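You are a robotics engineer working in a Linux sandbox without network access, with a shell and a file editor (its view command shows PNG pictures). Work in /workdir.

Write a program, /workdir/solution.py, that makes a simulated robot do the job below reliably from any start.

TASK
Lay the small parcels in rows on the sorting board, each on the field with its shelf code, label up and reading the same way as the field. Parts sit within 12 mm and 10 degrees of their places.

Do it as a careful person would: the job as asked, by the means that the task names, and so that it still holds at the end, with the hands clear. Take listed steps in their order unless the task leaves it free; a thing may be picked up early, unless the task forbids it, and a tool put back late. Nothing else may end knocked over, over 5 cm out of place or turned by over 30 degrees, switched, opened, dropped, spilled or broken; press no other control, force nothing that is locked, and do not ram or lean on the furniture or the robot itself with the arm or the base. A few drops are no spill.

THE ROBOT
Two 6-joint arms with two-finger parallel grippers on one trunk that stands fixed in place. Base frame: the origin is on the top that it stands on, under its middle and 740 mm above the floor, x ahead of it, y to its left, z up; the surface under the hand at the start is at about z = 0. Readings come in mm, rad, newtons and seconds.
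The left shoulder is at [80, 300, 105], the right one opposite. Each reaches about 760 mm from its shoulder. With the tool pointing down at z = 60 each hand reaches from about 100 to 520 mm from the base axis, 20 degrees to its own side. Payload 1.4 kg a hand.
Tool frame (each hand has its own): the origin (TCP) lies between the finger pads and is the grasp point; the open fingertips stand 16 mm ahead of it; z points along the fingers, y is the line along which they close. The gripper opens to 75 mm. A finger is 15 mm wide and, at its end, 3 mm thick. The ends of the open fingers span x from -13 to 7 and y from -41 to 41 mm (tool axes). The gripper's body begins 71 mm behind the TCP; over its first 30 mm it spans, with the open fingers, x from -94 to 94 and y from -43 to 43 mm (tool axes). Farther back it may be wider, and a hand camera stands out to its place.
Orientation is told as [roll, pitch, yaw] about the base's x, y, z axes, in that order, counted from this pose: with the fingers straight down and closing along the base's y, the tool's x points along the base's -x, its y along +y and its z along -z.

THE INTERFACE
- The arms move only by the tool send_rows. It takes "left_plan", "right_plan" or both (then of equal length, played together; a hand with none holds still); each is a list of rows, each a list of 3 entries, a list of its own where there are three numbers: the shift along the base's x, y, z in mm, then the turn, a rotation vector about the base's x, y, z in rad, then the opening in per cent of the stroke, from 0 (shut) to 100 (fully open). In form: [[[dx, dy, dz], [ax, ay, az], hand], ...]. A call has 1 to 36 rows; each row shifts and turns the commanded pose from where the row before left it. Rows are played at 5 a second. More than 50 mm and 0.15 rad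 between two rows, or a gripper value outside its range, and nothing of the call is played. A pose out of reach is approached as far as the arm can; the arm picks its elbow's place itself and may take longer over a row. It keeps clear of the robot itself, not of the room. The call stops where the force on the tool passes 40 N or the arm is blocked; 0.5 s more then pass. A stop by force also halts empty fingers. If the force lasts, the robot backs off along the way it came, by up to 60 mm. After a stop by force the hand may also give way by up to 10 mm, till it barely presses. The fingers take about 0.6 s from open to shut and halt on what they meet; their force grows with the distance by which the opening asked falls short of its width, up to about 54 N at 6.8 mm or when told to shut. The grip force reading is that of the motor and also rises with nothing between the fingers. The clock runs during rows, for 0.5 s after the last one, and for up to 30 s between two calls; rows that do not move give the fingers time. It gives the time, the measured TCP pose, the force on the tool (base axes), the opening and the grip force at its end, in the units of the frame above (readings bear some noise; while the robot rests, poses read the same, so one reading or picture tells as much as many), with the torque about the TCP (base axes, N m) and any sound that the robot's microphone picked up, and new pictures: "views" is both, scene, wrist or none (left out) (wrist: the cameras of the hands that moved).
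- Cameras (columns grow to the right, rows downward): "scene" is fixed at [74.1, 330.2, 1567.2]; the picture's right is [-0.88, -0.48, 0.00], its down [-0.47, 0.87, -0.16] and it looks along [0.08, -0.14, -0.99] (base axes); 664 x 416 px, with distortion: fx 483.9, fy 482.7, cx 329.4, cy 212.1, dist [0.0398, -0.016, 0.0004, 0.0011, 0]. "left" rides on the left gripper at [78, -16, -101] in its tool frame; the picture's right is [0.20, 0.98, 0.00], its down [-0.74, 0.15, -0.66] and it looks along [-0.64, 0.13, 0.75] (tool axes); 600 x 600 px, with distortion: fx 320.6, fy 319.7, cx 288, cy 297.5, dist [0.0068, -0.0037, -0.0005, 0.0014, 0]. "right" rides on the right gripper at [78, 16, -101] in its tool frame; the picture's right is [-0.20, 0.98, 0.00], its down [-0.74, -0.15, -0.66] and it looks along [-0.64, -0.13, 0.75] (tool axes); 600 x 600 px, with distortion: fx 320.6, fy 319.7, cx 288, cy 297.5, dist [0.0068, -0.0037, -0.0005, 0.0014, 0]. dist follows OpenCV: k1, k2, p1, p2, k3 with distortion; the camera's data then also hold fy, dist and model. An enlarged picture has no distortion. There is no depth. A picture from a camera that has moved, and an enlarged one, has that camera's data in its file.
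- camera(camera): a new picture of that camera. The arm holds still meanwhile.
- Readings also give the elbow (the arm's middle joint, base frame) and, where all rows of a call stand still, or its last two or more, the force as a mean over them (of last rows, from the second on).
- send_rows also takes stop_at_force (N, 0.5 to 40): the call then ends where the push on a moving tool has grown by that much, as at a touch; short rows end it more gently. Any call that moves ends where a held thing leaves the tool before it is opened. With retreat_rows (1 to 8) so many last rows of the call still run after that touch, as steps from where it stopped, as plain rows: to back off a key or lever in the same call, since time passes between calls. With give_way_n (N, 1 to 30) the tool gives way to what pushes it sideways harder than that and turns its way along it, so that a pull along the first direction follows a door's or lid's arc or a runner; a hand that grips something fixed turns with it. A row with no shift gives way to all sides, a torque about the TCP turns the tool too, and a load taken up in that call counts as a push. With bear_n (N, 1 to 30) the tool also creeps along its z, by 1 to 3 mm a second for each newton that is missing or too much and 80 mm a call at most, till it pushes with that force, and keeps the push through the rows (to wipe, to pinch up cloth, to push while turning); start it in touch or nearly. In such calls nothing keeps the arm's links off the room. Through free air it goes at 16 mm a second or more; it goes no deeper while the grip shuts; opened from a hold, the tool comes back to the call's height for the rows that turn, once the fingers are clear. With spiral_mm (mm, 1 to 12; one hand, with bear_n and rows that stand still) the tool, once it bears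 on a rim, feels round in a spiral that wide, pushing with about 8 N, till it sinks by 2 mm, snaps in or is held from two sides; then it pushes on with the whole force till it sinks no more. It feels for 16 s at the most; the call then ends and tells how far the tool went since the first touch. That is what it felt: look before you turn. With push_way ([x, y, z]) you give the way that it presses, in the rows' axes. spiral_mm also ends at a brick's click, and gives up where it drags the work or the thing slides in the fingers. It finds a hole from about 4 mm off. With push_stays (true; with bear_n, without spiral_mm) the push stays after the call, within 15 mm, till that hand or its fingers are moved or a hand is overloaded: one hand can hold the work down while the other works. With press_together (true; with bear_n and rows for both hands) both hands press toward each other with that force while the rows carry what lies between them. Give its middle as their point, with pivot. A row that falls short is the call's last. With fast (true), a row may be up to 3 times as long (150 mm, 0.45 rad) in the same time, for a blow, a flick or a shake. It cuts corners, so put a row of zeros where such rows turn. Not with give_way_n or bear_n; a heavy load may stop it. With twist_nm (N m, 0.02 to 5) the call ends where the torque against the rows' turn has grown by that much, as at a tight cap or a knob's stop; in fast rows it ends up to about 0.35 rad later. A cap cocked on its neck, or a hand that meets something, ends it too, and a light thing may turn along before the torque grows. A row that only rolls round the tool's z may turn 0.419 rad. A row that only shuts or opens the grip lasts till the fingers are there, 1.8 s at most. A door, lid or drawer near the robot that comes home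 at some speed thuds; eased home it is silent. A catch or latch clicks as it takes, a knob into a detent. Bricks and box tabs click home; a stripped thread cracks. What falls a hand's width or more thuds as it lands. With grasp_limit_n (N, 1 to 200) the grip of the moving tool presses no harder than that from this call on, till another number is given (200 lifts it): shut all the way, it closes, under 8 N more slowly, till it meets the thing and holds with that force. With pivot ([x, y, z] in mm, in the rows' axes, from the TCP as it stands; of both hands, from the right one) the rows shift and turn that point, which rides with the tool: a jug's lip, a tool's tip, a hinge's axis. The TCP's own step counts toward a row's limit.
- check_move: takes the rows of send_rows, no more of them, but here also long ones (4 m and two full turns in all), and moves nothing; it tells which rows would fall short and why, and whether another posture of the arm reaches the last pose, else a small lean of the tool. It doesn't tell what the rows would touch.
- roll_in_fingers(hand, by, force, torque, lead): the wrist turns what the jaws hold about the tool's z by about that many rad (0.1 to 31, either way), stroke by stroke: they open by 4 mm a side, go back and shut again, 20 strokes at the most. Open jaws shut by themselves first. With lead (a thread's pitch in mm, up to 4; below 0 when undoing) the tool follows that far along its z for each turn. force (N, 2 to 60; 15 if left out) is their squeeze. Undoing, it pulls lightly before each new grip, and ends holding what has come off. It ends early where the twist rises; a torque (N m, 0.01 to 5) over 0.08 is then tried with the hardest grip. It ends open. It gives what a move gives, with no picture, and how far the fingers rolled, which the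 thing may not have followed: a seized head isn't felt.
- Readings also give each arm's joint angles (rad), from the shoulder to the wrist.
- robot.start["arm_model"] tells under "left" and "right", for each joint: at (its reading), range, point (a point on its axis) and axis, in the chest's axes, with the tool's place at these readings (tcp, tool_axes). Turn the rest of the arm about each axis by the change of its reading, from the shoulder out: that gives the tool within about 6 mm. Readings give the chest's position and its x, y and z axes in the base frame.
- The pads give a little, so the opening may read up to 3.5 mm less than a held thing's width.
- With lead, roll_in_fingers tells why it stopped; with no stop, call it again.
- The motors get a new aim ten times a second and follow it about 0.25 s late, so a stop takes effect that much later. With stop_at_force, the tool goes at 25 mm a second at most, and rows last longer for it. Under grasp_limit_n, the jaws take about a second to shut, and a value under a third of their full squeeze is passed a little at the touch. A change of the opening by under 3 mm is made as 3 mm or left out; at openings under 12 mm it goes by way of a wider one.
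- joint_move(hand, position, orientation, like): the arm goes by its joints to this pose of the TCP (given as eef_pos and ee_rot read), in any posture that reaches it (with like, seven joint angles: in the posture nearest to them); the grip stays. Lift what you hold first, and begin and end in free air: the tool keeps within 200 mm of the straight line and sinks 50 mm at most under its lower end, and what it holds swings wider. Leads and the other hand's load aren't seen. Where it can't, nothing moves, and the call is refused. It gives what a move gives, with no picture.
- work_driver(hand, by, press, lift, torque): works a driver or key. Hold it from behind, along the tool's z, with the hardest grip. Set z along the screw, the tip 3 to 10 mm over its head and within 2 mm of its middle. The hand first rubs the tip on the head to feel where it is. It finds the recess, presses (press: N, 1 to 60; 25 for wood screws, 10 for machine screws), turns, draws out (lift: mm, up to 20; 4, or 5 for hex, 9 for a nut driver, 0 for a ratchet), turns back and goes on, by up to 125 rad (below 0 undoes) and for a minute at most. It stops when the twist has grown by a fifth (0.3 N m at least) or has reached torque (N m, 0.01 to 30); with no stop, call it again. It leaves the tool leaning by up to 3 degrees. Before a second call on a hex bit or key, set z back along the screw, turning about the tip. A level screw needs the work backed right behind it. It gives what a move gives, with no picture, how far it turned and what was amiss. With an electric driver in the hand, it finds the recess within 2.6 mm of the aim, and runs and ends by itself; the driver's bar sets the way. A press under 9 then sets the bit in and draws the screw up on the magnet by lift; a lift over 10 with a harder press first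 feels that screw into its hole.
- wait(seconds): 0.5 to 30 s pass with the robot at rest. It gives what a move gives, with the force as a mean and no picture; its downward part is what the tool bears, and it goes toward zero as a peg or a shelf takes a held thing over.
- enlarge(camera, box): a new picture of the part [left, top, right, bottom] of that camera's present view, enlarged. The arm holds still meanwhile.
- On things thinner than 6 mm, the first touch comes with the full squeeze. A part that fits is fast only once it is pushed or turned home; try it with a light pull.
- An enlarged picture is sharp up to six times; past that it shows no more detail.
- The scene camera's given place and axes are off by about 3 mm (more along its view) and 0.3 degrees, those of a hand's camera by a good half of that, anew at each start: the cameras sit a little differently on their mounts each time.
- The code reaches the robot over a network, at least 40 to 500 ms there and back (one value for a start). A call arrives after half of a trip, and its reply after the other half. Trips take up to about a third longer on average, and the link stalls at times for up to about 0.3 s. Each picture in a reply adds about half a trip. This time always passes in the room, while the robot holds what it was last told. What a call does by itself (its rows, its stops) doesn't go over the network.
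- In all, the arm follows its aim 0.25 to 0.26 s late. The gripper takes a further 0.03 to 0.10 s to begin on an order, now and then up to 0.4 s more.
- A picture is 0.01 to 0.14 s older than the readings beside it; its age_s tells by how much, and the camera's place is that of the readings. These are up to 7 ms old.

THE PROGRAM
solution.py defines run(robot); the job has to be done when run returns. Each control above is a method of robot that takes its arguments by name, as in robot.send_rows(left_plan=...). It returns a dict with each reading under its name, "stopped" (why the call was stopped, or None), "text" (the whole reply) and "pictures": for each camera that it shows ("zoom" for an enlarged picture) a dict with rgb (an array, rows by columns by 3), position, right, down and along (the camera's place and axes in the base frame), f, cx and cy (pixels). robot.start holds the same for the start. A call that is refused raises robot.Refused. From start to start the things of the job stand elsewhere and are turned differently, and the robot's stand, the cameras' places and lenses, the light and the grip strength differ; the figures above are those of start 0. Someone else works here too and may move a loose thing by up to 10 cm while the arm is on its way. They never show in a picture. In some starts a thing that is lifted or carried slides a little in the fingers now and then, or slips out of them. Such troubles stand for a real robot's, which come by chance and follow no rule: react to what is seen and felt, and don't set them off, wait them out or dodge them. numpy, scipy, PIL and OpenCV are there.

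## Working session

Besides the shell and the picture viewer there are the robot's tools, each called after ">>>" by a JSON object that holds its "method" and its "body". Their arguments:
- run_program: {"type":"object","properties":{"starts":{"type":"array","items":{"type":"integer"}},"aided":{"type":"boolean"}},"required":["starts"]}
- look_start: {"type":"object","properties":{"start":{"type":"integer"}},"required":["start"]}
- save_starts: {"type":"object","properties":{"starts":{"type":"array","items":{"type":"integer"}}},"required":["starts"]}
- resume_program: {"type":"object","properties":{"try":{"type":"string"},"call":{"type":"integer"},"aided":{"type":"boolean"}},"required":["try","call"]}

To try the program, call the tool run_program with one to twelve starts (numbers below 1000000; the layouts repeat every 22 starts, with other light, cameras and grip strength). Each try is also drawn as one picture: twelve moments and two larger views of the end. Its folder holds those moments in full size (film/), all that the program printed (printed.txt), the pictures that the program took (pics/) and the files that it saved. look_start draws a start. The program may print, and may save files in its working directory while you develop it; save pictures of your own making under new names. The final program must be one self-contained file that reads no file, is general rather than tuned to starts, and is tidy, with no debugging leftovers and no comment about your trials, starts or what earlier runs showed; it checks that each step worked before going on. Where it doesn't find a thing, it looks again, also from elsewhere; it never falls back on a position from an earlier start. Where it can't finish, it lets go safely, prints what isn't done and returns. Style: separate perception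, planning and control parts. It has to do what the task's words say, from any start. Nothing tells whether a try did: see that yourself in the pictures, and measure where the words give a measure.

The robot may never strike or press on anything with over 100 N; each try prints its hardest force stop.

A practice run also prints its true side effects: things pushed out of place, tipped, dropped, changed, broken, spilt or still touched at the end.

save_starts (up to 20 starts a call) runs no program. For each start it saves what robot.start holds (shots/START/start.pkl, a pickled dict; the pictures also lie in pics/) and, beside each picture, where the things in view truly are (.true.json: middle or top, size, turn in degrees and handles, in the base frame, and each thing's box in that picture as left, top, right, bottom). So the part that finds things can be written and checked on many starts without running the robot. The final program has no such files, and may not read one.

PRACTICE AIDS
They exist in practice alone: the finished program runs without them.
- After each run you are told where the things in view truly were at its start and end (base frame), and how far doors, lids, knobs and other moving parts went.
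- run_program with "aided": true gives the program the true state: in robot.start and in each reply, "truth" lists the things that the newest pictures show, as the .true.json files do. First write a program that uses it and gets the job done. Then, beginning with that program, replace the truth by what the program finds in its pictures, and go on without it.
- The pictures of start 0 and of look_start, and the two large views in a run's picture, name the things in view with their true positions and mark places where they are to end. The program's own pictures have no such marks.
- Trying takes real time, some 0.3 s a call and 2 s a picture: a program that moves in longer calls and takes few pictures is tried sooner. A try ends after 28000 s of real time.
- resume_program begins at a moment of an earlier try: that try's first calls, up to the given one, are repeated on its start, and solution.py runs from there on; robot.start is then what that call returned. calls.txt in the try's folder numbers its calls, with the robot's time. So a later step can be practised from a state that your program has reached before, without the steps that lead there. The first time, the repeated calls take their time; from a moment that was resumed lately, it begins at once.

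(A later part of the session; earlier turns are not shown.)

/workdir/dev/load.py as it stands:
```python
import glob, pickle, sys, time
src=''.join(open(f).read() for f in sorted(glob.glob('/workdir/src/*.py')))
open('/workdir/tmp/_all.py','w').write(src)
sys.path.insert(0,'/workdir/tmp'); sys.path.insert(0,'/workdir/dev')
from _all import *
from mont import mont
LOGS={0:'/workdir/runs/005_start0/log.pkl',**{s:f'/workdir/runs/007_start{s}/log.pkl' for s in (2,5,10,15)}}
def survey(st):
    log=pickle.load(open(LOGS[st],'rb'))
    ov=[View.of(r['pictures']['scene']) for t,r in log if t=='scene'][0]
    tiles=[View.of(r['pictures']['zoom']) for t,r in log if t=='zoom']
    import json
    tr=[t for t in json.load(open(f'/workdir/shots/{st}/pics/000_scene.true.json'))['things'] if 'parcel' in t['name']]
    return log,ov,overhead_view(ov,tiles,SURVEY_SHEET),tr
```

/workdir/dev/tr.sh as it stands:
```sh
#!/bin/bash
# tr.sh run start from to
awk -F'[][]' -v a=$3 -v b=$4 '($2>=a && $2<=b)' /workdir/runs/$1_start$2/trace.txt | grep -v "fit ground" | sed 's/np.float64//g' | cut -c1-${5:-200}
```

```bash
cd /workdir && cat src/50_planning.py src/60_control.py
```

```text
# ======================================================================================
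# Planning
# ======================================================================================

PICK_PLAYS, PLACE_PLAY = (10.0, 15.0, 8.0, 6.0, 4.5, 3.0), 5.0
LEAST_BITE, TIP_RETREAT = 9.0, 50.0
LOOK_HEIGHT = 115.0
MOVE_COST, AWKWARD = 4.0, 6.0
MOST_FAILURES = 7
MIDDLE = np.array([290.0, 0.0])
# Leans, twists and sideways offsets of a grasp, for the edge of the reach; the parcel follows the fingers as they shut.
LEANS = np.array([(lean, 0.0, 0.0) for lean in (0.0, 0.12, -0.12, 0.24, -0.24, 0.35, -0.35)])
SLANTS = np.array(list(itertools.product(LEANS[:, 0], (0.0, 0.2, -0.2, 0.4, -0.4), (0.0, 5.0, -5.0, 10.0, -10.0))))


@dataclass(eq=False)
class Move:
    """One arm takes a parcel by a grasp, given in the parcel's frame, and lets go of it at a pose."""
    side: str
    grasp: np.ndarray
    goal: np.ndarray
    purpose: str
    cost: float


def aim_for(parcel):
    return "place" if parcel.label is not None else "clear" if parcel.printed else "tip"


def grip_depth(box, purpose):
    """How far below a parcel's top the fingers end."""
    return np.clip(box.size[2] - (17 if purpose == "tip" else 9), 15, 29)


def grasps_for(box, purpose):
    """Tool poses in a parcel's frame, closing across its width, with the cost of each."""
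    poses, costs = [], []
    for heading, pitch, along, shallow in itertools.product(
            (90, -90), (0, 10, 20, 30, 40, -10, -20), (0, -15, 15, -32, 32), (False, True)):
        depth = 15.0 if shallow else grip_depth(box, purpose)
        poses.append(turn("z", np.radians(heading)) @ shift(x=along, z=TIP - depth) @ turn("y", -np.radians(pitch)) @ DOWN)
        costs.append((pitch / 20) ** 2 + abs(along) / 12 + AWKWARD * (shallow + (abs(along) > 20)))
    return np.array(poses), np.array(costs)


def tip_heights(grasps, opening):
    """How high the two fingertips are for each tool pose."""
    return apply_each(grasps, np.array([(0, -opening / 2, TIP), (0, opening / 2, TIP)]))[..., 2]


def slanted(box, grasps, lean, twist, offset):
    """The grasps at a slant, raised as far as keeps the lower finger off the ground."""
    poses = shift(z=-12) @ turn("y", lean) @ shift(z=12) @ grasps @ turn("z", twist) @ shift(y=offset)
    poses[:, 2, 3] += np.maximum(5 - box.size[2] - tip_heights(poses, STROKE).min(1), 0)
    return poses


def tipped(box, spot):
    """The pose in which a parcel is held over one edge, about to lie down on a spot with its x up."""
    width, _, height = box.size
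    angle = np.clip(np.arctan2(width, height) + 0.28, 1.05, 1.35)
    finger_room = (PLACE_PLAY + 4) * np.sin(angle) - (height - grip_depth(box, "tip")) * np.cos(angle)
    return spot @ shift(x=height / 2, z=max(finger_room + 2, 0)) @ turn("y", -angle) @ shift(x=width / 2, z=height)


def landed(box, board):
    """The box of a parcel that was let go over one edge, once it has lain down."""
    spot = level(*apply(box.pose, (-box.size[0] / 2, 0, -box.size[2]))[:2], 0, np.arctan2(-box.pose[0, 1], box.pose[1, 1]))
    spot = spot @ shift(x=-box.size[2] / 2)
    return Box(spot @ shift(z=board.floor_at(spot) + box.size[0]), box.size[::-1].copy())


def retreat_from(tipping):
    """The level shift that draws the lower finger from under a tipped parcel."""
    return shift(*TIP_RETREAT * tipping[:2, 2] / np.linalg.norm(tipping[:2, 2]))


def step_aside(tool):
    """The tool's pose a little higher, and farther from the part of the robot that is nearest to the hand."""
    middle = apply(tool, (0, 0, -70))
    away = middle[:2] - min(TRUNK + FOOTINGS, key=lambda box: box.distance(middle)).pose[:2, 3]
    return shift(*25 * away / np.linalg.norm(away), 12) @ tool


def clearances(poses, points, obstacles):
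    """For each pose, how far the points that ride on it stay from the obstacles, up to 20 mm."""
    room = np.full(len(poses), 20.0)
    spread = np.linalg.norm(points, axis=1).max()
    for box in obstacles:
        near = box.distance(poses[:, :3, 3]) < spread + 20
        if near.any():
            room[near] = np.minimum(room[near], box.distance(apply_each(poses[near], points)).min(1))
    return room


class Planner:
    """Chooses arms, grasps, resting places and ways."""

    def __init__(self, scene, calibrations):
        self.scene, self.calibrations = scene, calibrations
        self.failed = {side: [] for side in SIDES}      # Tool poses at which something didn't work out.

    def obstacles(self, parcel):
        return [other.bulk for other in self.scene.parcels if other is not parcel] + self.scene.fixtures

    def room(self, side, tools):
        """The room that the joints have: the robot goes by their readings, but their end stops are where they truly are."""
        return np.minimum(joint_room(side, self.calibrations[side].joints(tools)), limit_room(joints_for(side, tools)) + 0.01)

    def stance_costs(self, side, tools, opening, obstacles):
        """How awkward these tool poses are for an arm; infinite where it can't go."""
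        there, above = self.room(side, tools), self.room(side, shift(z=20) @ tools)
        points = hand_points(side, min(opening, STROKE))
        lowest = (tools[:, 2, :3] @ points.T).min(1) + tools[:, 2, 3]
        able = (there > 0.01) & (above > 0) & (lowest > 2)
        motors = link_frames(side, joints_for(side, tools[able]))[2] @ WRIST_MOTOR.pose
        clear = np.minimum(clearances(tools[able], points, obstacles), clearances(motors, rim_points(WRIST_MOTOR.size), obstacles))
        room = np.minimum(there - 0.05, above)[able]
        costs = np.full(len(tools), np.inf)
        costs[able] = np.where(clear > -2, 1.5 * np.exp(-room / 0.1) + 200 * np.maximum(-room, 0) + 3 * np.exp(-clear / 4), np.inf)
        for pose in self.failed[side]:
            alike = (tools[:, :3, :3] * pose[:3, :3]).sum((1, 2)) > 2.9
            costs[alike & (np.linalg.norm((tools - pose)[:, :3, 3], axis=1) < 30)] += AWKWARD
        return costs

    def hold_costs(self, poses, grasps, opening, obstacles):
        """Costs of holding a parcel at each pose (rows) with each arm and grasp (columns)."""
        tools = (poses[:, None] @ grasps).reshape(-1, 4, 4)
        return np.hstack([self.stance_costs(side, tools, opening, obstacles).reshape(len(poses), len(grasps)) for side in SIDES])

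    def free_spots(self, size, obstacles):
        """Poses on the ground where a box of this size can lie flat and free, with the cost of each."""
        scene, points = self.scene, rim_points(size + (10, 10, 0)) + (0, 0, size[2])
        spots = np.array([level(x, y, 0, yaw) for x in range(135, 450, 35) for y in range(-385, 386, 35)
                          for yaw in np.arange(8) * np.pi / 4])
        foot = apply_each(spots, points * (1, 1, 0))
        on_board = scene.board.plate.distance(foot + (0, 0, 1)) < 0
        inside = Box(scene.ground.table.pose, scene.ground.table.size - (80, 80, 0)).distance(foot - (0, 0, 1)) < 0
        spots[on_board.all(1), 2, 3] = BOARD_TOP
        spots = spots[inside.all(1) & (on_board.all(1) | ~on_board.any(1))]
        clear = clearances(spots, points, obstacles)
        costs = 2 * np.exp(-clear / 10) + np.linalg.norm(spots[:, :2, 3] - MIDDLE, axis=1) / 150
        return spots[clear > 8], costs[clear > 8]

    def goals(self, parcel, obstacles, purpose):
        """Poses at which to let go of a parcel for this purpose, with the cost of each."""
        box = parcel.box
        if purpose == "place":
            offsets = np.array([0.0, -2.5, 2.5])
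            poses = np.array([self.scene.place_of(parcel) @ shift(x=offset) for offset in offsets])
            free = clearances(poses, rim_points(box.size), obstacles) > 3
            return poses[free], np.abs(offsets[free]) / 2.5
        if purpose == "tip":
            spots, costs = self.free_spots(box.size[::-1] + (30, 10, 0), obstacles)
            poses = tipped(box, spots)
        else:
            spots, costs = self.free_spots(box.size, obstacles + [Box(shift(z=50) @ self.scene.board.plate.pose,
                                                                     self.scene.board.plate.size + (0, 0, 50))])
            poses = spots @ shift(z=box.size[2])
        return poses, costs

    def first_grasps(self, box, purpose, obstacles):
        """The grasps worth weighing and the cost of each as such; for each arm and grasp, its best slant and the cost of that."""
        grasps, costs = grasps_for(box, purpose)
        body = Box(box.pose, box.size + (14, 14, 0))
        options, stances = [], []
        for slants, opening, avoided in ((LEANS, box.size[0] + 2 * PLACE_PLAY, obstacles), (SLANTS, STROKE, obstacles + [body])):
            poses = np.vstack([slanted(box, grasps, *slant) for slant in slants])
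            biting = np.tile(tip_heights(poses, box.size[0]).max(1) < -LEAST_BITE, 2)
            by_arm = np.where(biting, self.hold_costs(box.pose[None], poses, opening, avoided)[0], np.inf).reshape(2, len(slants), -1)
            options.append(poses.reshape(len(slants), -1, 4, 4))
            stances.append(np.hstack(by_arm) + (np.abs(slants) @ (30, 20, 0.3))[:, None])
            if (stances[0] + np.tile(costs, 2)).min() < 2 * AWKWARD:
                break
        options, stances = np.vstack(options), np.vstack(stances)
        kept = costs < AWKWARD
        kept[np.argsort(costs + stances.reshape(-1, len(grasps)).min(0))[:6]] = True
        columns = np.flatnonzero(np.tile(kept, 2))
        return grasps[kept], costs[kept], options[stances.argmin(0)[columns], columns % len(grasps)], stances.min(0)[columns]

    def move_for(self, parcel, purpose, rests, arm):
        """The first move of the best way to place, tip or clear away a parcel with up to so many rests, or None."""
        box, obstacles = parcel.box, self.obstacles(parcel)
        grasps, grasp_costs, slants, slant_costs = self.first_grasps(box, purpose, obstacles)
        goals, goal_costs = self.goals(parcel, obstacles, purpose)
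        if not len(goals) or np.isinf(slant_costs).all():
            return None
        if slant_costs.min() > AWKWARD:
            for column in np.flatnonzero(np.isfinite(slant_costs)):
                side = SIDES[column // len(grasps)]
                way = np.array(self.climb(side, box.pose @ slants[column], None))
                slant_costs[column] += 400 * max(0.03 - self.room(side, way).min(), 0)
        wide, narrow = box.size[0] + 2 * PICK_PLAYS[0], box.size[0] + 2 * PLACE_PLAY
        taking = np.tile(grasp_costs, 2) + MOVE_COST
        ending = self.hold_costs(goals, grasps, narrow, obstacles) + goal_costs[:, None]
        if purpose == "tip":
            ending += self.hold_costs(np.array([retreat_from(goal) @ goal for goal in goals]), grasps, narrow, obstacles)
        change = np.repeat([side != arm for side in SIDES], len(grasps))
        first = taking + slant_costs + change * (0.4 + 0.3 * slant_costs.min())
        options = [(first + ending, goals, purpose)]
        if rests and options[0][0].min() > 2.3 * MOVE_COST:
            spots, spot_costs = self.free_spots(box.size, obstacles)
            spots = spots @ shift(z=box.size[2])
            resting, onward = self.hold_costs(spots, grasps, wide, obstacles), ending.min(0)
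            for _ in range(rests if len(spots) else 0):
                by_spot = resting + ((resting + taking + onward).min(1) + spot_costs)[:, None]
                options.append((first + by_spot, spots, "rest"))
                onward = by_spot.min(0)
        costs, poses, purpose = min(options, key=lambda option: option[0].min())
        row, column = np.unravel_index(costs.argmin(), costs.shape)
        if np.isinf(costs[row, column]):
            return None
        return Move(SIDES[column // len(grasps)], slants[column], poses[row], purpose, costs[row, column])

    def next_move(self, parcels, arm):
        """Which parcel to move now, why, and how. Those that need room to rest or turn go while the middle is free."""
        def urgency(parcel):
            if parcel.box.corners()[:, 2].max() > parcel.box.size[2] + BOARD_TOP + 7:
                return parcel.failures - 2, 0, 0.0
            if parcel.label is None:
                return parcel.failures - 1, 0, 0.0
            x, y = self.scene.place_of(parcel)[:2, 3]
            move = self.move_for(parcel, "place", 0, arm)
            if move is None or move.cost > 2.3 * MOVE_COST:
                return parcel.failures, 2, -abs(y) - x
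            return parcel.failures, 1 if abs(y) > 150 else 3, 500 * (move.side != arm) - x

        for parcel in sorted(parcels, key=urgency):
            if move := self.move_for(parcel, aim_for(parcel), 2, arm):
                return parcel, aim_for(parcel), move
        return None

    def clearing_move(self, stuck, arm):
        """A move that takes a parcel away which lies on the field of one that is stuck, or close beside that."""
        places = [Box(self.scene.place_of(parcel), parcel.box.size) for parcel in stuck if parcel.code is not None]
        for near, margin in ((places, 8), ([parcel.box for parcel in stuck], 25)):
            for parcel in self.scene.parcels:
                in_the_way = any(spacing(parcel.box, box) < margin for box in near if box is not parcel.box)
                if in_the_way and parcel.failures < MOST_FAILURES and (move := self.move_for(parcel, "clear", 1, arm)):
                    return parcel, "clear", move
        return None

    def opening_for(self, parcel, move):
        """The opening with which the fingers pass best between a parcel and its neighbours."""
        tool, width, obstacles = (parcel.box.pose @ move.grasp)[None], parcel.box.size[0], self.obstacles(parcel)

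        def room(play):
            points = hand_points(move.side, width + 2 * play)
            return min(9, clearances(tool, points, [parcel.box])[0], clearances(tool, points, obstacles)[0] + 1,
                       apply(tool[0], points)[:, 2].min() + 3)

        return min(width + 2 * max(PICK_PLAYS, key=room), STROKE)

    def search_spots(self):
        """Places spread over the part of the table that the arms reach, first those hidden from the scene camera."""
        spots = [level(x, y, USUAL_HEIGHT, 0) for y in range(-660, 661, 165) for x in (120, 265, 410)]
        return sorted((spot for spot in spots if self.scene.ground.table.distance(spot[:3, 3] * (1, 1, 0)) < 30
                       and min(box.distance(spot[:3, 3]) for box in TRUNK + FOOTINGS) > 20),
                      key=lambda spot: min(self.scene.overview.share(spot, (160, 160)), 0.9))

    def viewpoint(self, parcel, sides, sideways):
        """One of these arms, the first if it will do, and a tool pose to see a parcel's top or long side from."""
        box, obstacles, best = parcel.box, self.obstacles(parcel), (np.inf, None, None)
        for side, heading, back in itertools.product(sides, np.arange(16) * np.pi / 8, (0, 40, 80, 130)):
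            tool = level(*box.pose[:2, 3], LOOK_HEIGHT, yaw_of(box.pose) + heading) @ shift(x=-back) @ DOWN
            tool = self.reachable(side, tool)
            cost = self.stance_costs(side, shift(z=-20) @ tool[None], STROKE, obstacles)[0] + 2.0 * (side != sides[0])
            cost += 4 * tilt_of(tool @ DOWN) + abs(back - (80 if sideways else 0)) / 60
            if sideways:
                eye = apply(tool, (78, 0, -101))
                face = apply(box.pose, (np.sign(-np.cos(heading)) * box.size[0] / 2, 0, -0.6 * box.size[2]))
                hidden = clearances(np.eye(4)[None], np.linspace(face, eye, 20)[1:], obstacles)[0]
                cost += 6 * np.sin(heading) ** 2 + 4 * np.exp(-max(hidden, -5) / 6)
            else:
                cost += 1.5 * np.cos(heading) ** 2
            best = min(best, (cost, side, tool), key=lambda option: option[0])
        return best[1:]

    def bearing_poses(self, side):
        """Tool poses from which an arm's camera sees the board, whose print can't be mistaken as the checks can."""
        spots = [pose[:2, 3] - MOUNTS[side][:2] for pose in self.scene.board.fields.values()]
        spots = sorted((spot for spot in spots if np.linalg.norm(spot) > 230), key=lambda spot: abs(np.linalg.norm(spot) - 290))
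        middle = self.scene.board.plate.pose[:2, 3] - MOUNTS[side][:2]
        for spot in spots[:3]:
            swing = np.arctan2(*spot[::-1])
            roll = np.clip(wrap(np.arctan2(*(middle - spot)[::-1]) - swing), -1.4, 1.4)
            yield self.reachable(side, level(*(MOUNTS[side][:2] + spot), LOOK_HEIGHT + 15, swing + roll) @ DOWN)

    def reachable(self, side, tool):
        """The pose, with the fingers leaned from the shoulder or toward it as little as it takes to get there."""
        x, y = tool[:2, 3] - MOUNTS[side][:2]
        axis, leans = np.array([y, -x, 0.0]) / np.hypot(x, y), 0.035 * np.array(sorted(range(-10, 20), key=abs))
        options = np.tile(tool, (len(leans), 1, 1))
        options[:, :3, :3] = Rotation.from_rotvec(leans[:, None] * axis).as_matrix() @ tool[:3, :3]
        return options[np.argmax(np.minimum(self.room(side, options), 0.04))]

    def climb(self, side, tool, load):
        """Poses from the given one straight up till hand and load are above all parcels."""
        points = np.vstack([hand_points(side, STROKE), load.corners() if load else np.empty((0, 3))])
        tallest = max([TALLEST] + [parcel.bulk.corners()[:, 2].max() for parcel in self.scene.parcels])
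        height, poses = tallest + (22 if load else 42), [tool]
        while (lack := height - apply(poses[-1], points)[:, 2].min()) > 1:
            poses.append(self.reachable(side, shift(z=poses[-1][2, 3] - tool[2, 3] + min(lack, 20)) @ tool))
        return poses

    def route(self, side, start, goal, load=None):
        """Poses that lead up from the start and round, over the table, to above the goal."""
        calibration = self.calibrations[side]
        up, end = self.climb(side, start, load), self.climb(side, goal, load)[-1]
        first, last = calibration.joints(up[-1]), calibration.joints(end)
        front = max(start[0, 3], goal[0, 3], self.scene.ground.table.corners()[:, 0].max() - 110)
        sweep = []
        for joints in np.linspace(first, last, int(np.abs(last - first).max() / 0.11) + 2)[1:-1]:
            tool = calibration.true(forward(side, joints))
            crowding = 20 - clearances(tool[None], hand_points(side, STROKE), TRUNK)[0]
            tool[0, 3] = min(tool[0, 3] + crowding, front if load else np.inf)
            sweep.append(self.climb(side, self.reachable(side, tool), load)[-1])
        return up[1:] + sweep + [end]


# ======================================================================================
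# Control
# ======================================================================================

GRIP_FORCE = 30.0
TOUCH_FORCE = 18.0
MOST_ROWS, MOST_LACK = 36, 12.0


class Setback(Exception):
    """A step didn't work out, or the table isn't as it was last seen."""


class Link:
    """The robot and its latest readings."""

    def __init__(self, robot):
        self.robot, self.reply = robot, robot.start

    def send(self, plans, **options):
        """Plays rows for one hand or both, going on after a row that only just falls short. Gives the reason of a stop."""
        length, played, lack = max(map(len, plans.values())), 0, 0.0
        plans = {side: rows + [[[0, 0, 0], [0, 0, 0], rows[-1][2]]] * (length - len(rows)) for side, rows in plans.items()}
        while played < length:
            try:
                self.reply = self.robot.send_rows(
                    **{f"{side}_plan": rows[played:played + MOST_ROWS] for side, rows in plans.items()}, **options)
            except self.robot.Refused as refusal:
                return f"refused: {refusal}"
            if self.reply["stopped"]:
                return self.reply["stopped"]
            if "out of reach" not in self.reply["text"]:
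                played += MOST_ROWS
                continue
            short = re.search(r"row (\d+):.*?short by ([\d.]+) mm", self.reply["text"])
            if short is None or (lack := lack + float(short[2])) > MOST_LACK:
                return "out of reach"
            played += int(short[1])
        return None

    def picture(self, camera):
        return self.robot.camera(camera=camera)["pictures"][camera]

    def overhead(self, area, hidden):
        """A sharp view of the points of an area, joined from enlarged pictures of the scene camera."""
        overview = View.of(self.picture("scene"))
        tiles = [View.of(self.robot.enlarge(camera="scene", box=box)["pictures"]["zoom"])
                 for box in tile_boxes(overview, area, SURVEY_SHEET.pitch)]
        view = overhead_view(overview, tiles, SURVEY_SHEET)
        view.usable = view.without(hidden, 0)
        return view


class Arm:
    """Moves one tool to true poses. Each move starts from the measured pose, so errors don't add up."""

    def __init__(self, link, side):
        self.link, self.side, self.calibration = link, side, Calibration(side)
        self.opening = STROKE

    @property
    def read(self):
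        pose = shift(*self.link.reply[f"{self.side}_eef_pos"])
        pose[:3, :3] = Rotation.from_euler("xyz", self.link.reply[f"{self.side}_ee_rot"]).as_matrix()
        return pose @ DOWN

    @property
    def tool(self):
        return self.calibration.true(self.read)

    @property
    def joints(self):
        return joints_for(self.side, self.read)

    @property
    def width(self):
        return self.link.reply[f"{self.side}_gripper_width"]

    def rows(self, reads, stride):
        """Rows that pass through these poses of the motors and then stand still."""
        grip, rows = float(100 * self.opening / STROKE), []
        reads = [attainable(self.side, pose) for pose in reads]
        for start, goal in zip([self.read] + reads, reads):
            step = difference(start, goal)
            count = int(max(np.linalg.norm(step[:3]) / stride, np.linalg.norm(step[3:]) / 0.14)) + 1
            rows += [[(step[:3] / count).tolist(), (step[3:] / count).tolist(), grip]] * count
        return rows + [[[0, 0, 0], [0, 0, 0], grip]]

    def follow(self, poses, stride, **options):
        """Goes through true poses; gives the reason if that was stopped."""
        return self.link.send({self.side: self.rows([self.calibration.read(pose) for pose in poses], stride)}, **options)

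    def go(self, poses, stride=48.0, slack=35.0):
        """Goes through true poses in free air, and makes sure that it got there."""
        stopped = self.follow(poses, stride)
        if stopped or self.settle(poses[-1]) > slack:
            raise Setback(f"the {self.side} arm didn't get through" + (f" ({stopped})" if stopped else ""))

    def feel_to(self, poses):
        """Goes slowly through true poses where it may meet something. Gives the shift from the last to where it got."""
        stopped = self.follow(poses, 6.0, stop_at_force=TOUCH_FORCE)
        if 3.5 < gap(self.tool, poses[-1])[0] < 12:
            stopped = self.follow(poses[-1:], 6.0, stop_at_force=TOUCH_FORCE)
        if not stopped:
            self.settle(poses[-1])
        return difference(poses[-1], self.tool)[:3]

    def settle(self, aim):
        """Takes back the part of a move that something has kept the soft arm from making, and gives its length."""
        miss = difference(aim, self.tool)
        if np.linalg.norm(np.r_[miss[:2], max(miss[2], 0)]) > 12:
            self.follow([moved(self.tool, miss)], 21.0)
        return np.linalg.norm(miss[:3])

    def swing_rows(self, joints):
        """Rows that turn all joints evenly to these angles."""
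        count = int(np.abs(joints - self.joints).max() / 0.09) + 2
        return self.rows([forward(self.side, q) for q in np.linspace(self.joints, joints, count)[1:]], 48.0)

    def grip(self, opening):
        self.opening = float(np.clip(opening, 0.0, STROKE))
        return self.link.send({self.side: self.rows([], 1.0)}, grasp_limit_n=GRIP_FORCE)
```

```bash
cd /workdir && python3 dev/t_ev.py 017_60:95,109,111 017_62:80,94,96,317; cat dev/t_ev.py
```

```text
import sys; sys.path.insert(0,'/workdir/dev')
from load import *
def items(run):
    ground,fix,its=pickle.load(open(f'/workdir/tmp/ev_{run}.pkl','rb'))
    for n,v,bs in its:
        yield ground,fix,n,View(*v),{k:(Box(p,s),t) for k,(p,s,t) in bs.items()}
def picture(ground,fix,view,boxes,margin=3):
    o=Outline.of(view,view.without(fix,4)&view.without(boxes,margin),ground)
    e=o.evidence; ev=np.dstack([128+127*e,128-60*np.abs(e),128-127*e]).astype(np.uint8); rgb=o.view.rgb
    if view.eye[2]>600:
        sh=Sheet.covering(level(310,200,20,-np.pi/2),500,500,500/300); rgb=o.view.sample(sh.points())[0]; ev=o.view.sample(sh.points(),ev)[0]
    return np.hstack([rgb,ev])[...,::-1]
if __name__=='__main__':
    ims=[];names=[]
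    for a in sys.argv[1:]:
        run,ns=a.split(':'); ns=list(map(int,ns.split(',')))
        for ground,fix,n,view,bs in items(run):
            if n in ns:
                ims.append(picture(ground,fix,view,[b for k,(b,t) in bs.items() if t<20 and k!='8-4'])); names.append(f'{run}:{n}')
    mont(ims,2,'/workdir/tmp/a.png',1.1,names)
```

View /workdir/tmp/a.png

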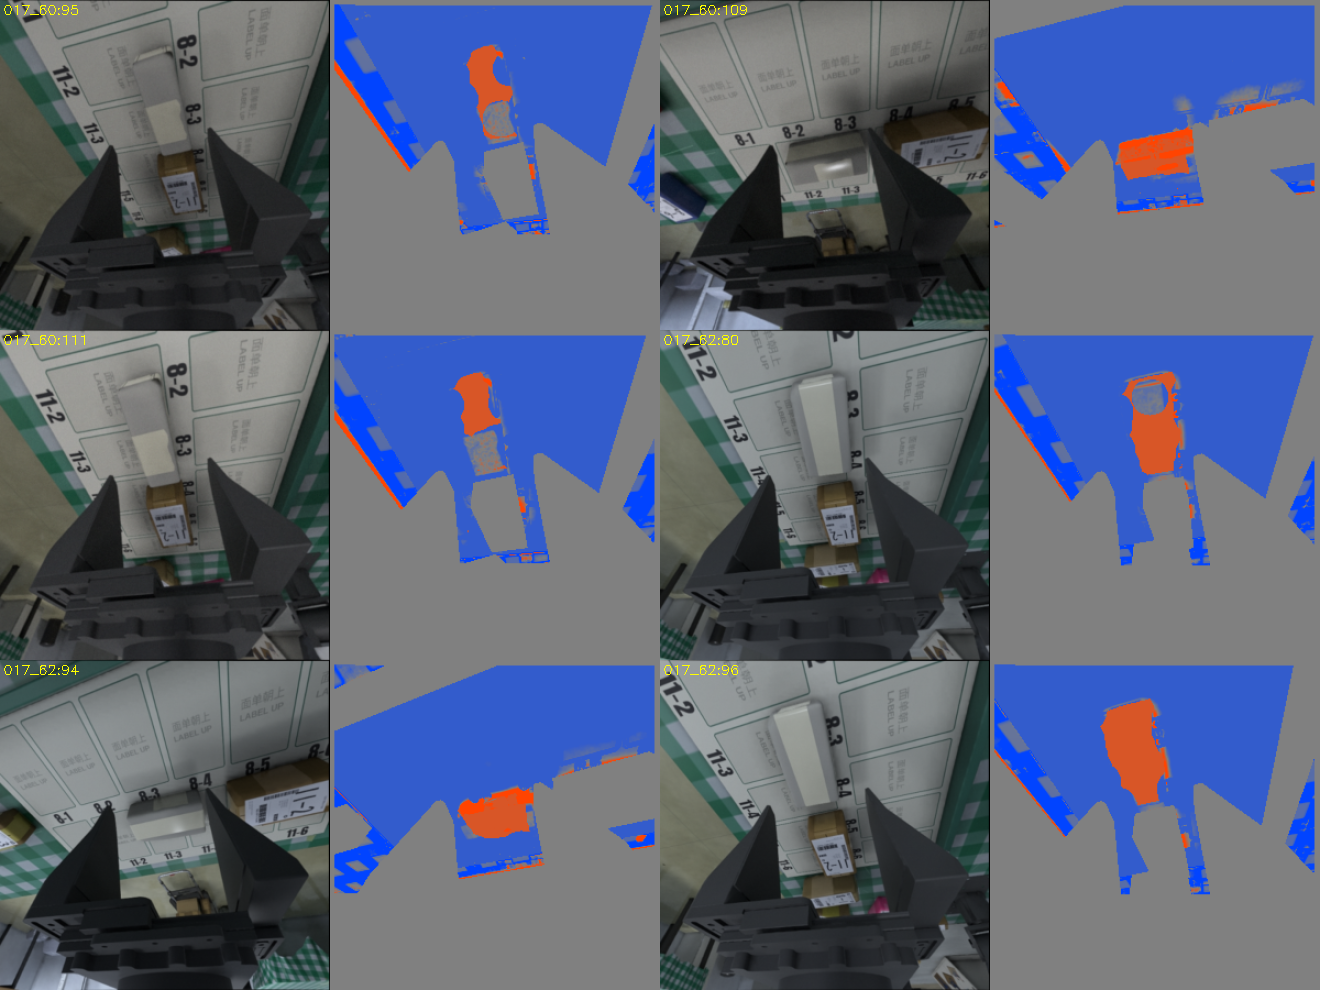

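```bash
cd /workdir && dev/tr.sh 017 60 88 112 200; cat dev/t_replay.py; cat dev/debug.py
```

```text
[88]    rows r 4 t=178.7 F [-0.7, -1.1, 1.6] w 53.6 28.0  
[88]    -> (341.4,-139.5,82.0 y-90.1 t68.5) err [-0.6 -1.2  1.5] [ 0.3 -0.   0.3]
[89]    rows r 8 t=181.2 F [0.3, -1.0, 2.4] w 53.6 28.7  
[89]    -> (341.4,-139.5,42.0 y-90.1 t68.5) err [0.4 2.7 2.6] [ 0.5 -0.9 -0.1]
[90]    rows r 2 t=182.2 F [-0.7, -0.8, 0.0] w 53.6 28.3  
[90]    -> (341.4,-139.5,42.0 y-90.1 t68.5) err [0.9 1.7 2.5] [ 0.6 -0.7 -0.4]
[91]    rows r 1 t=183.1 F [0.9, 1.1, 0.7] w 64.8 0.0  
[92]    rows r 8 t=185.3 F [3.0, 1.0, 0.9] w 64.8 0.2  
[92]    -> (293.0,-138.0,46.4 y-89.9 t69.5) err [ 1.5  0.3 -0.3] [ 0.1 -0.2  0.1]
[93]    rows r 6 t=187.1 F [0.7, 0.3, -1.3] w 64.8 0.0  
[93]    -> (294.6,-137.6,145.1 y-89.7 t69.7) err [-2.2 -4.8 -8.1] [-1.7  1.4  0.6]
[93] INSPECT None (344.8,-137.9,59.5 y-0.4 t0.0) top 
[94]    rows r 12 t=190.5 F [-2.2, 0.0, -0.8] w 74.8 0.1  
[94]    -> (344.8,-137.9,117.5 y0.0 t0.0) err [-2.2  1.4  2.9] [-0.  -0.5 -0.5]
[95]    located r (342.2,-136.2,120.3 y-82.0 t0.4) miss [-0.4  0.3 -0. ] [0.  0.1 0. ]
[95]      outline [-8.4  0.2 -0.3] [0.  0.  0.2] [32.3 99.6 54.2] support [0.22 0.95]
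[95]   examine None -> None true 8-4 [337.0, -138.0, 32.0] y1.0 t90
[95] SETBACK a parcel isn't where it was expected
[96]    rows r 31 t=197.7 F [1.3, 0.1, -1.2] w 74.8 0.2  
[107] survey 12
[107]     11-3 (365.6,-534.0,42.0 y-153.8 t0.0) [ 44.4 104.   42. ] guess   true 11-3 [369.0, -535.0, 19.0] y-154.0 t0
[107]     8-5 (407.0,305.4,42.0 y97.7 t0.0) [ 47.1 115.1  42. ] guess   true 8-5 [405.0, 300.0, 23.0] y98.0 t0
[107]     8-2 (228.6,-561.9,42.0 y148.5 t0.0) [ 49.4 107.2  42. ] guess   true 8-2 [232.0, -563.0, 21.0] y149.0 t0
[107]     8-3 (240.4,439.4,42.0 y91.5 t0.0) [45.2 88.5 42. ] guess   true 8-3 [240.0, 425.0, 27.0] y92.0 t0
[107]     8-1 (416.2,212.7,42.0 y110.0 t0.0) [ 52.6 113.4  42. ] guess   true 8-1 [414.0, 206.0, 25.0] y110.0 t0
[107]     8-6 (391.8,-422.0,42.0 y-79.7 t0.0) [52.2 92.5 42. ] guess   true 8-6 [394.0, -422.0, 20.0] y-79.0 t0
[107]     11-5 (425.4,430.8,42.0 y-48.6 t0.0) [51.8 96.3 42. ] guess   true 11-5 [425.0, 435.0, 16.0] y-48.0 t0
[107]     11-1 (274.1,331.8,42.0 y108.0 t0.0) [46.6 98.9 42. ] guess   true 11-1 [273.0, 333.0, 17.0] y108.0 t0
[107]     11-4 (203.9,-354.6,42.0 y-87.8 t0.0) [50.6 85.1 42. ] guess   true 11-4 [207.0, -356.0, 24.0] y-88.0 t0
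[107]     11-6 (215.5,-441.0,42.0 y73.2 t0.0) [47.8 95.7 42. ] guess   true 11-6 [219.0, -442.0, 22.0] y74.0 t0
[107]     11-2 (336.1,-0.3,50.3 y3.3 t0.0) [ 54.7 109.7  45.3]    true 11-2 [336.0, -2.0, 28.0] y4.0 t0
[107]     None (339.7,-129.7,55.1 y2.1 t0.0) [ 32.6 113.9  50.1]   suspected true 8-4 [337.0, -138.0, 32.0] y1.0 t90
[107] INSPECT None (339.7,-129.7,55.1 y2.1 t0.0) sideways 
[108]    rows r 25 t=210.9 F [1.6, 1.1, 1.4] w 74.8 0.0  
[108]    -> (259.7,-132.7,115.0 y0.0 t0.0) err [ 2.5 -0.1  1. ] [ 0.2 -0.5 -0.6]
[109]    located r (262.8,-132.9,115.7 y16.9 t0.8) miss [ 0.6 -0.1 -0.3] [-0.1 -0.4 -0.2]
[109]      outline [-8.   4.5  0.2] [ 0.   0.  -0.3] [ 33.4 113.8  50.3] support [0.58 0.83]
[109]   print share 0.018594594594594595
[109]   examine None -> ('(331.7,-125.3,55.3 y1.8 t0.0)', [33.4, 113.8, 50.3], False) true 8-4 [337.0, -138.0, 32.0] y1.0 t90
[109]   print share 0.00010550749103186326
[109] MOVE None tip right tip from (331.7,-125.3,55.3 y1.8 t0.0) to (334.8,-140.0,44.5 y0.0 t60.2) grasp (0.0,0.0,-13.0 y0.0 t0.0) cost 5.5 real 286
[110]    rows r 15 t=215.6 F [2.3, 1.7, 0.8] w 74.8 0.2  
[110]    -> (331.7,-125.3,114.0 y0.0 t0.0) err [-1.  -3.9 -0.6] [-0.1 -0.4 -0.3]
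[111]    located r (330.9,-130.2,113.0 y-129.3 t0.4) miss [ 0.2 -1.1 -0.4] [-0.   0.1 -0.3]
[111]      outline [ 5.3 -4.1 -0.2] [ 0.   0.  -4.8] [ 30.4 115.5  50.1] support [0.21 0.9 ]
[111]   examine None -> None true 8-4 [337.0, -138.0, 32.0] y1.0 t90
[111] SETBACK a parcel isn't where it was expected
[112]    rows r 2 t=217.0 F [-0.7, -0.4, -1.1] w 74.8 0.2  
[112]    -> (330.9,-130.2,114.3 y-129.3 t0.4) err [-0.8  0.5 -1.3] [-0.   0.1  0.2]
"""Rebuilds the ground map of a run and gives its wrist views with the logged tool poses."""
import sys,re; sys.path.insert(0,'/workdir/dev')
from load import *
from rep import load as lo, full, Fake, Done
def first_scene(run):
    log=lo('/workdir/runs/'+run.replace('_','_start')); job=Job(Fake(log)); job.survey(); return log,job
def read_at(log,n,side):
    while side+'_eef_pos' not in log[n][2]: n-=1
    r=log[n][2]; pose=shift(*r[side+'_eef_pos']); pose[:3,:3]=Rotation.from_euler('xyz',r[side+'_ee_rot']).as_matrix(); return pose@DOWN,r[side+'_gripper_width']
def truth_at(log,n):
    SZ=dict(zip([f"{a}-{b}" for a in (8, 11) for b in range(1, 7)], [(52,108,50),(50,104,42),(46,88,54),(54,100,36),(48,110,46),(52,92,40),(48,98,33),(54,106,45),(46,102,38),(50,86,48),(52,96,31),(47,94,43)]))
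    out={}
    for _,_,r in log[:n+1]:
        for t in r.get('truth') or []:
            if 'parcel' in t['name']: out[min(SZ,key=lambda k:np.abs(np.array(SZ[k])-t['size']).sum())]=t
    return out
def views(run,log,job):
    """Yields call number, side, view (located if possible), located flag, hidden boxes."""
    for n,(name,kw,r) in enumerate(log):
        if name=='camera' and kw['camera'] in SIDES:
            side=kw['camera']; arm=job.arms[side]; read,w=read_at(log,n,side); tool=arm.calibration.true(read)
            view=View.from_hand(full(r)['pictures'][side],read,tool,w)
            yield n,arm,read,tool,view
def true_boxes(log,n,off):
    out={}
    for k,t in truth_at(log,n).items():
        c=np.array(t['centre'])+off; out[k]=Box(level(c[0],c[1],c[2]+27,np.radians(t['yaw'])),np.array([60,112,54.]) if t['tilt']<30 else np.array([112,112,54.]))
    return out


# ---------------- development logging (not part of the final program) ----------------
import pickle as _pickle, time as _time, traceback as _traceback
_T0 = _time.time()
_out = open("trace.txt", "w")
_state = dict(call=0, reply=None, truth={})
_SIZES = dict(zip([f"{a}-{b}" for a in (8, 11) for b in range(1, 7)], [(52,108,50),(50,104,42),(46,88,54),(54,100,36),(48,110,46),(52,92,40),(48,98,33),(54,106,45),(46,102,38),(50,86,48),(52,96,31),(47,94,43)]))
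def _log(*a):
    print(f"[{_state['call']}]", *a, file=_out, flush=True)
def _p(pose):
    return f"({pose[0,3]:.1f},{pose[1,3]:.1f},{pose[2,3]:.1f} y{np.degrees(yaw_of(pose)):.1f} t{np.degrees(min(tilt_of(pose),tilt_of(pose@DOWN))):.1f})"
def _d(a, b):
    d = difference(a, b)
    return f"{d[:3].round(1)} {np.degrees(d[3:]).round(1)}"
def _true_near(pose):
    ts = list(_state["truth"].items())
    if not ts: return ""
    k, t = min(ts, key=lambda kt: np.linalg.norm(np.array(kt[1]["centre"][:2]) - pose[:2, 3]))
    return f"true {k} {t['centre']} y{t['yaw']} t{t['tilt']}"
class _Recorder:
    def __init__(self, robot):
        self._robot, self.start, self.Refused = robot, robot.start, robot.Refused
        self._file = open("replies.pkl", "wb")
        self._keep("start", {}, robot.start)
    def _keep(self, name, kw, reply):
        slim = dict(reply)
        slim["pictures"] = {c: {k: (cv2.imencode(".png", v)[1].tobytes() if k == "rgb" else v) for k, v in p.items()} for c, p in (reply.get("pictures") or {}).items()}
        _pickle.dump((name, kw, slim), self._file); self._file.flush()
        for t in reply.get("truth") or []:
            if "parcel" in t["name"]:
                k = min(_SIZES, key=lambda k: np.abs(np.array(_SIZES[k]) - t["size"]).sum())
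                _state["truth"][k] = t
        _state["reply"] = reply
    def __getattr__(self, name):
        def call(**kw):
            _state["call"] += 1
            reply = getattr(self._robot, name)(**kw)
            self._keep(name, kw, reply)
            if name == "send_rows":
                sides = [s for s in SIDES if f"{s}_plan" in kw]
                _log("   rows", sides[0][0], len(kw[sides[0] + "_plan"]), f"t={reply['time_s']}", "F", reply[sides[0] + "_wrist_force"], "w", reply[sides[0] + "_gripper_width"], reply[sides[0] + "_grip_force"], reply["stopped"] or "", {k: v for k, v in reply.items() if not k.startswith(("left_", "right_", "chest", "time_s", "text", "pictures", "stopped", "truth")) and "joints allow" not in k} or "")
            return reply
        return call
def _wrap(cls, name, after=None, before=None):
    old = getattr(cls, name)
    def new(self, *a, **k):
        if before: before(self, *a, **k)
        r = old(self, *a, **k)
        if after: after(r, self, *a, **k)
        return r
    setattr(cls, name, new)
_wrap(Pattern, "fit", lambda r, s, v, u, pose, spread, sc: (s.pitch > 1 or v.eye[2] < 600) and _log("     fit", "ground" if s.pitch > 1 else "label", f"ag {r.agreement:.2f} area {r.area / (100 if s.pitch > 1 else s.area):.2f}", _d(pose, r.pose)))
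_wrap(Ground, "locate", lambda r, s, *a: r is None and _log("   NOT LOCATED"))
_wrap(Calibration, "learn", None, lambda s, read, true: _log("   located", s.side[0], _p(true), "miss", _d(s.true(read), true)))
_wrap(Arm, "follow", lambda r, s, poses, *a, **k: poses and _log("   ->", _p(poses[-1]), "err", _d(poses[-1], s.tool)))
_wrap(Scene, "survey", lambda r, s, v: [_log("survey", len(s.parcels))] + [_log("   ", p.code, _p(p.box.pose), p.box.size.round(1), "" if p.eye is None else "guess", "perched" if p.perched else "", "suspected" if p.suspected else "", _true_near(p.box.pose)) for p in s.parcels])
_wrap(Scene, "examine", lambda r, s, v, p: _log("  examine", p.code, "->", r and (_p(r.box.pose), r.box.size.round(1).tolist(), r.label is not None and sorted([(round(x), k) for k, x in r.readings[-1].items()])[::-1][:2]), _true_near(p.box.pose)))
_wrap(Outline, "fit", lambda r, s, g, *a: s.view.eye[2] < 600 and _log("     outline", _d(g.pose, r.pose), r.size.round(1), "support", np.round(s.support(r), 2)))
_old_share = print_share
def print_share(*a):
    r = _old_share(*a); _log("  print share", r); return r
_wrap(Job, "approach", None, lambda s, p, aim, m: _log("MOVE", p.code, aim, m.side, m.purpose, "from", _p(p.box.pose), "to", _p(m.goal), "grasp", _p(m.grasp), f"cost {m.cost:.1f}", f"real {_time.time() - _T0:.0f}"))
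_wrap(Job, "pick", lambda r, s, p, m: _log("  held", _p(s.held[0].pose), s.held[0].size.round(1), m.purpose, "to", _p(m.goal)))
_wrap(Job, "keep_in_sight", lambda r, s, a, p, l: _log("   sight", _p(p.box.pose), _true_near(p.box.pose)))
_wrap(Job, "sweep", None, lambda s: _log("SWEEP"))
_wrap(Job, "inspect", None, lambda s, p, sw: _log("INSPECT", p.code, _p(p.box.pose), "sideways" if sw else "top", "perched" if p.perched else ""))
_old_init = Setback.__init__
def _init(self, *a):
    _old_init(self, *a); _log("SETBACK", *a)
Setback.__init__ = _init
_run = run
def run(robot):
    try:
        _run(_Recorder(robot))
    except BaseException:
        _log(_traceback.format_exc()); raise
    _log("END real %.0f cpu %.0f" % (_time.time() - _T0, _time.process_time()))
```

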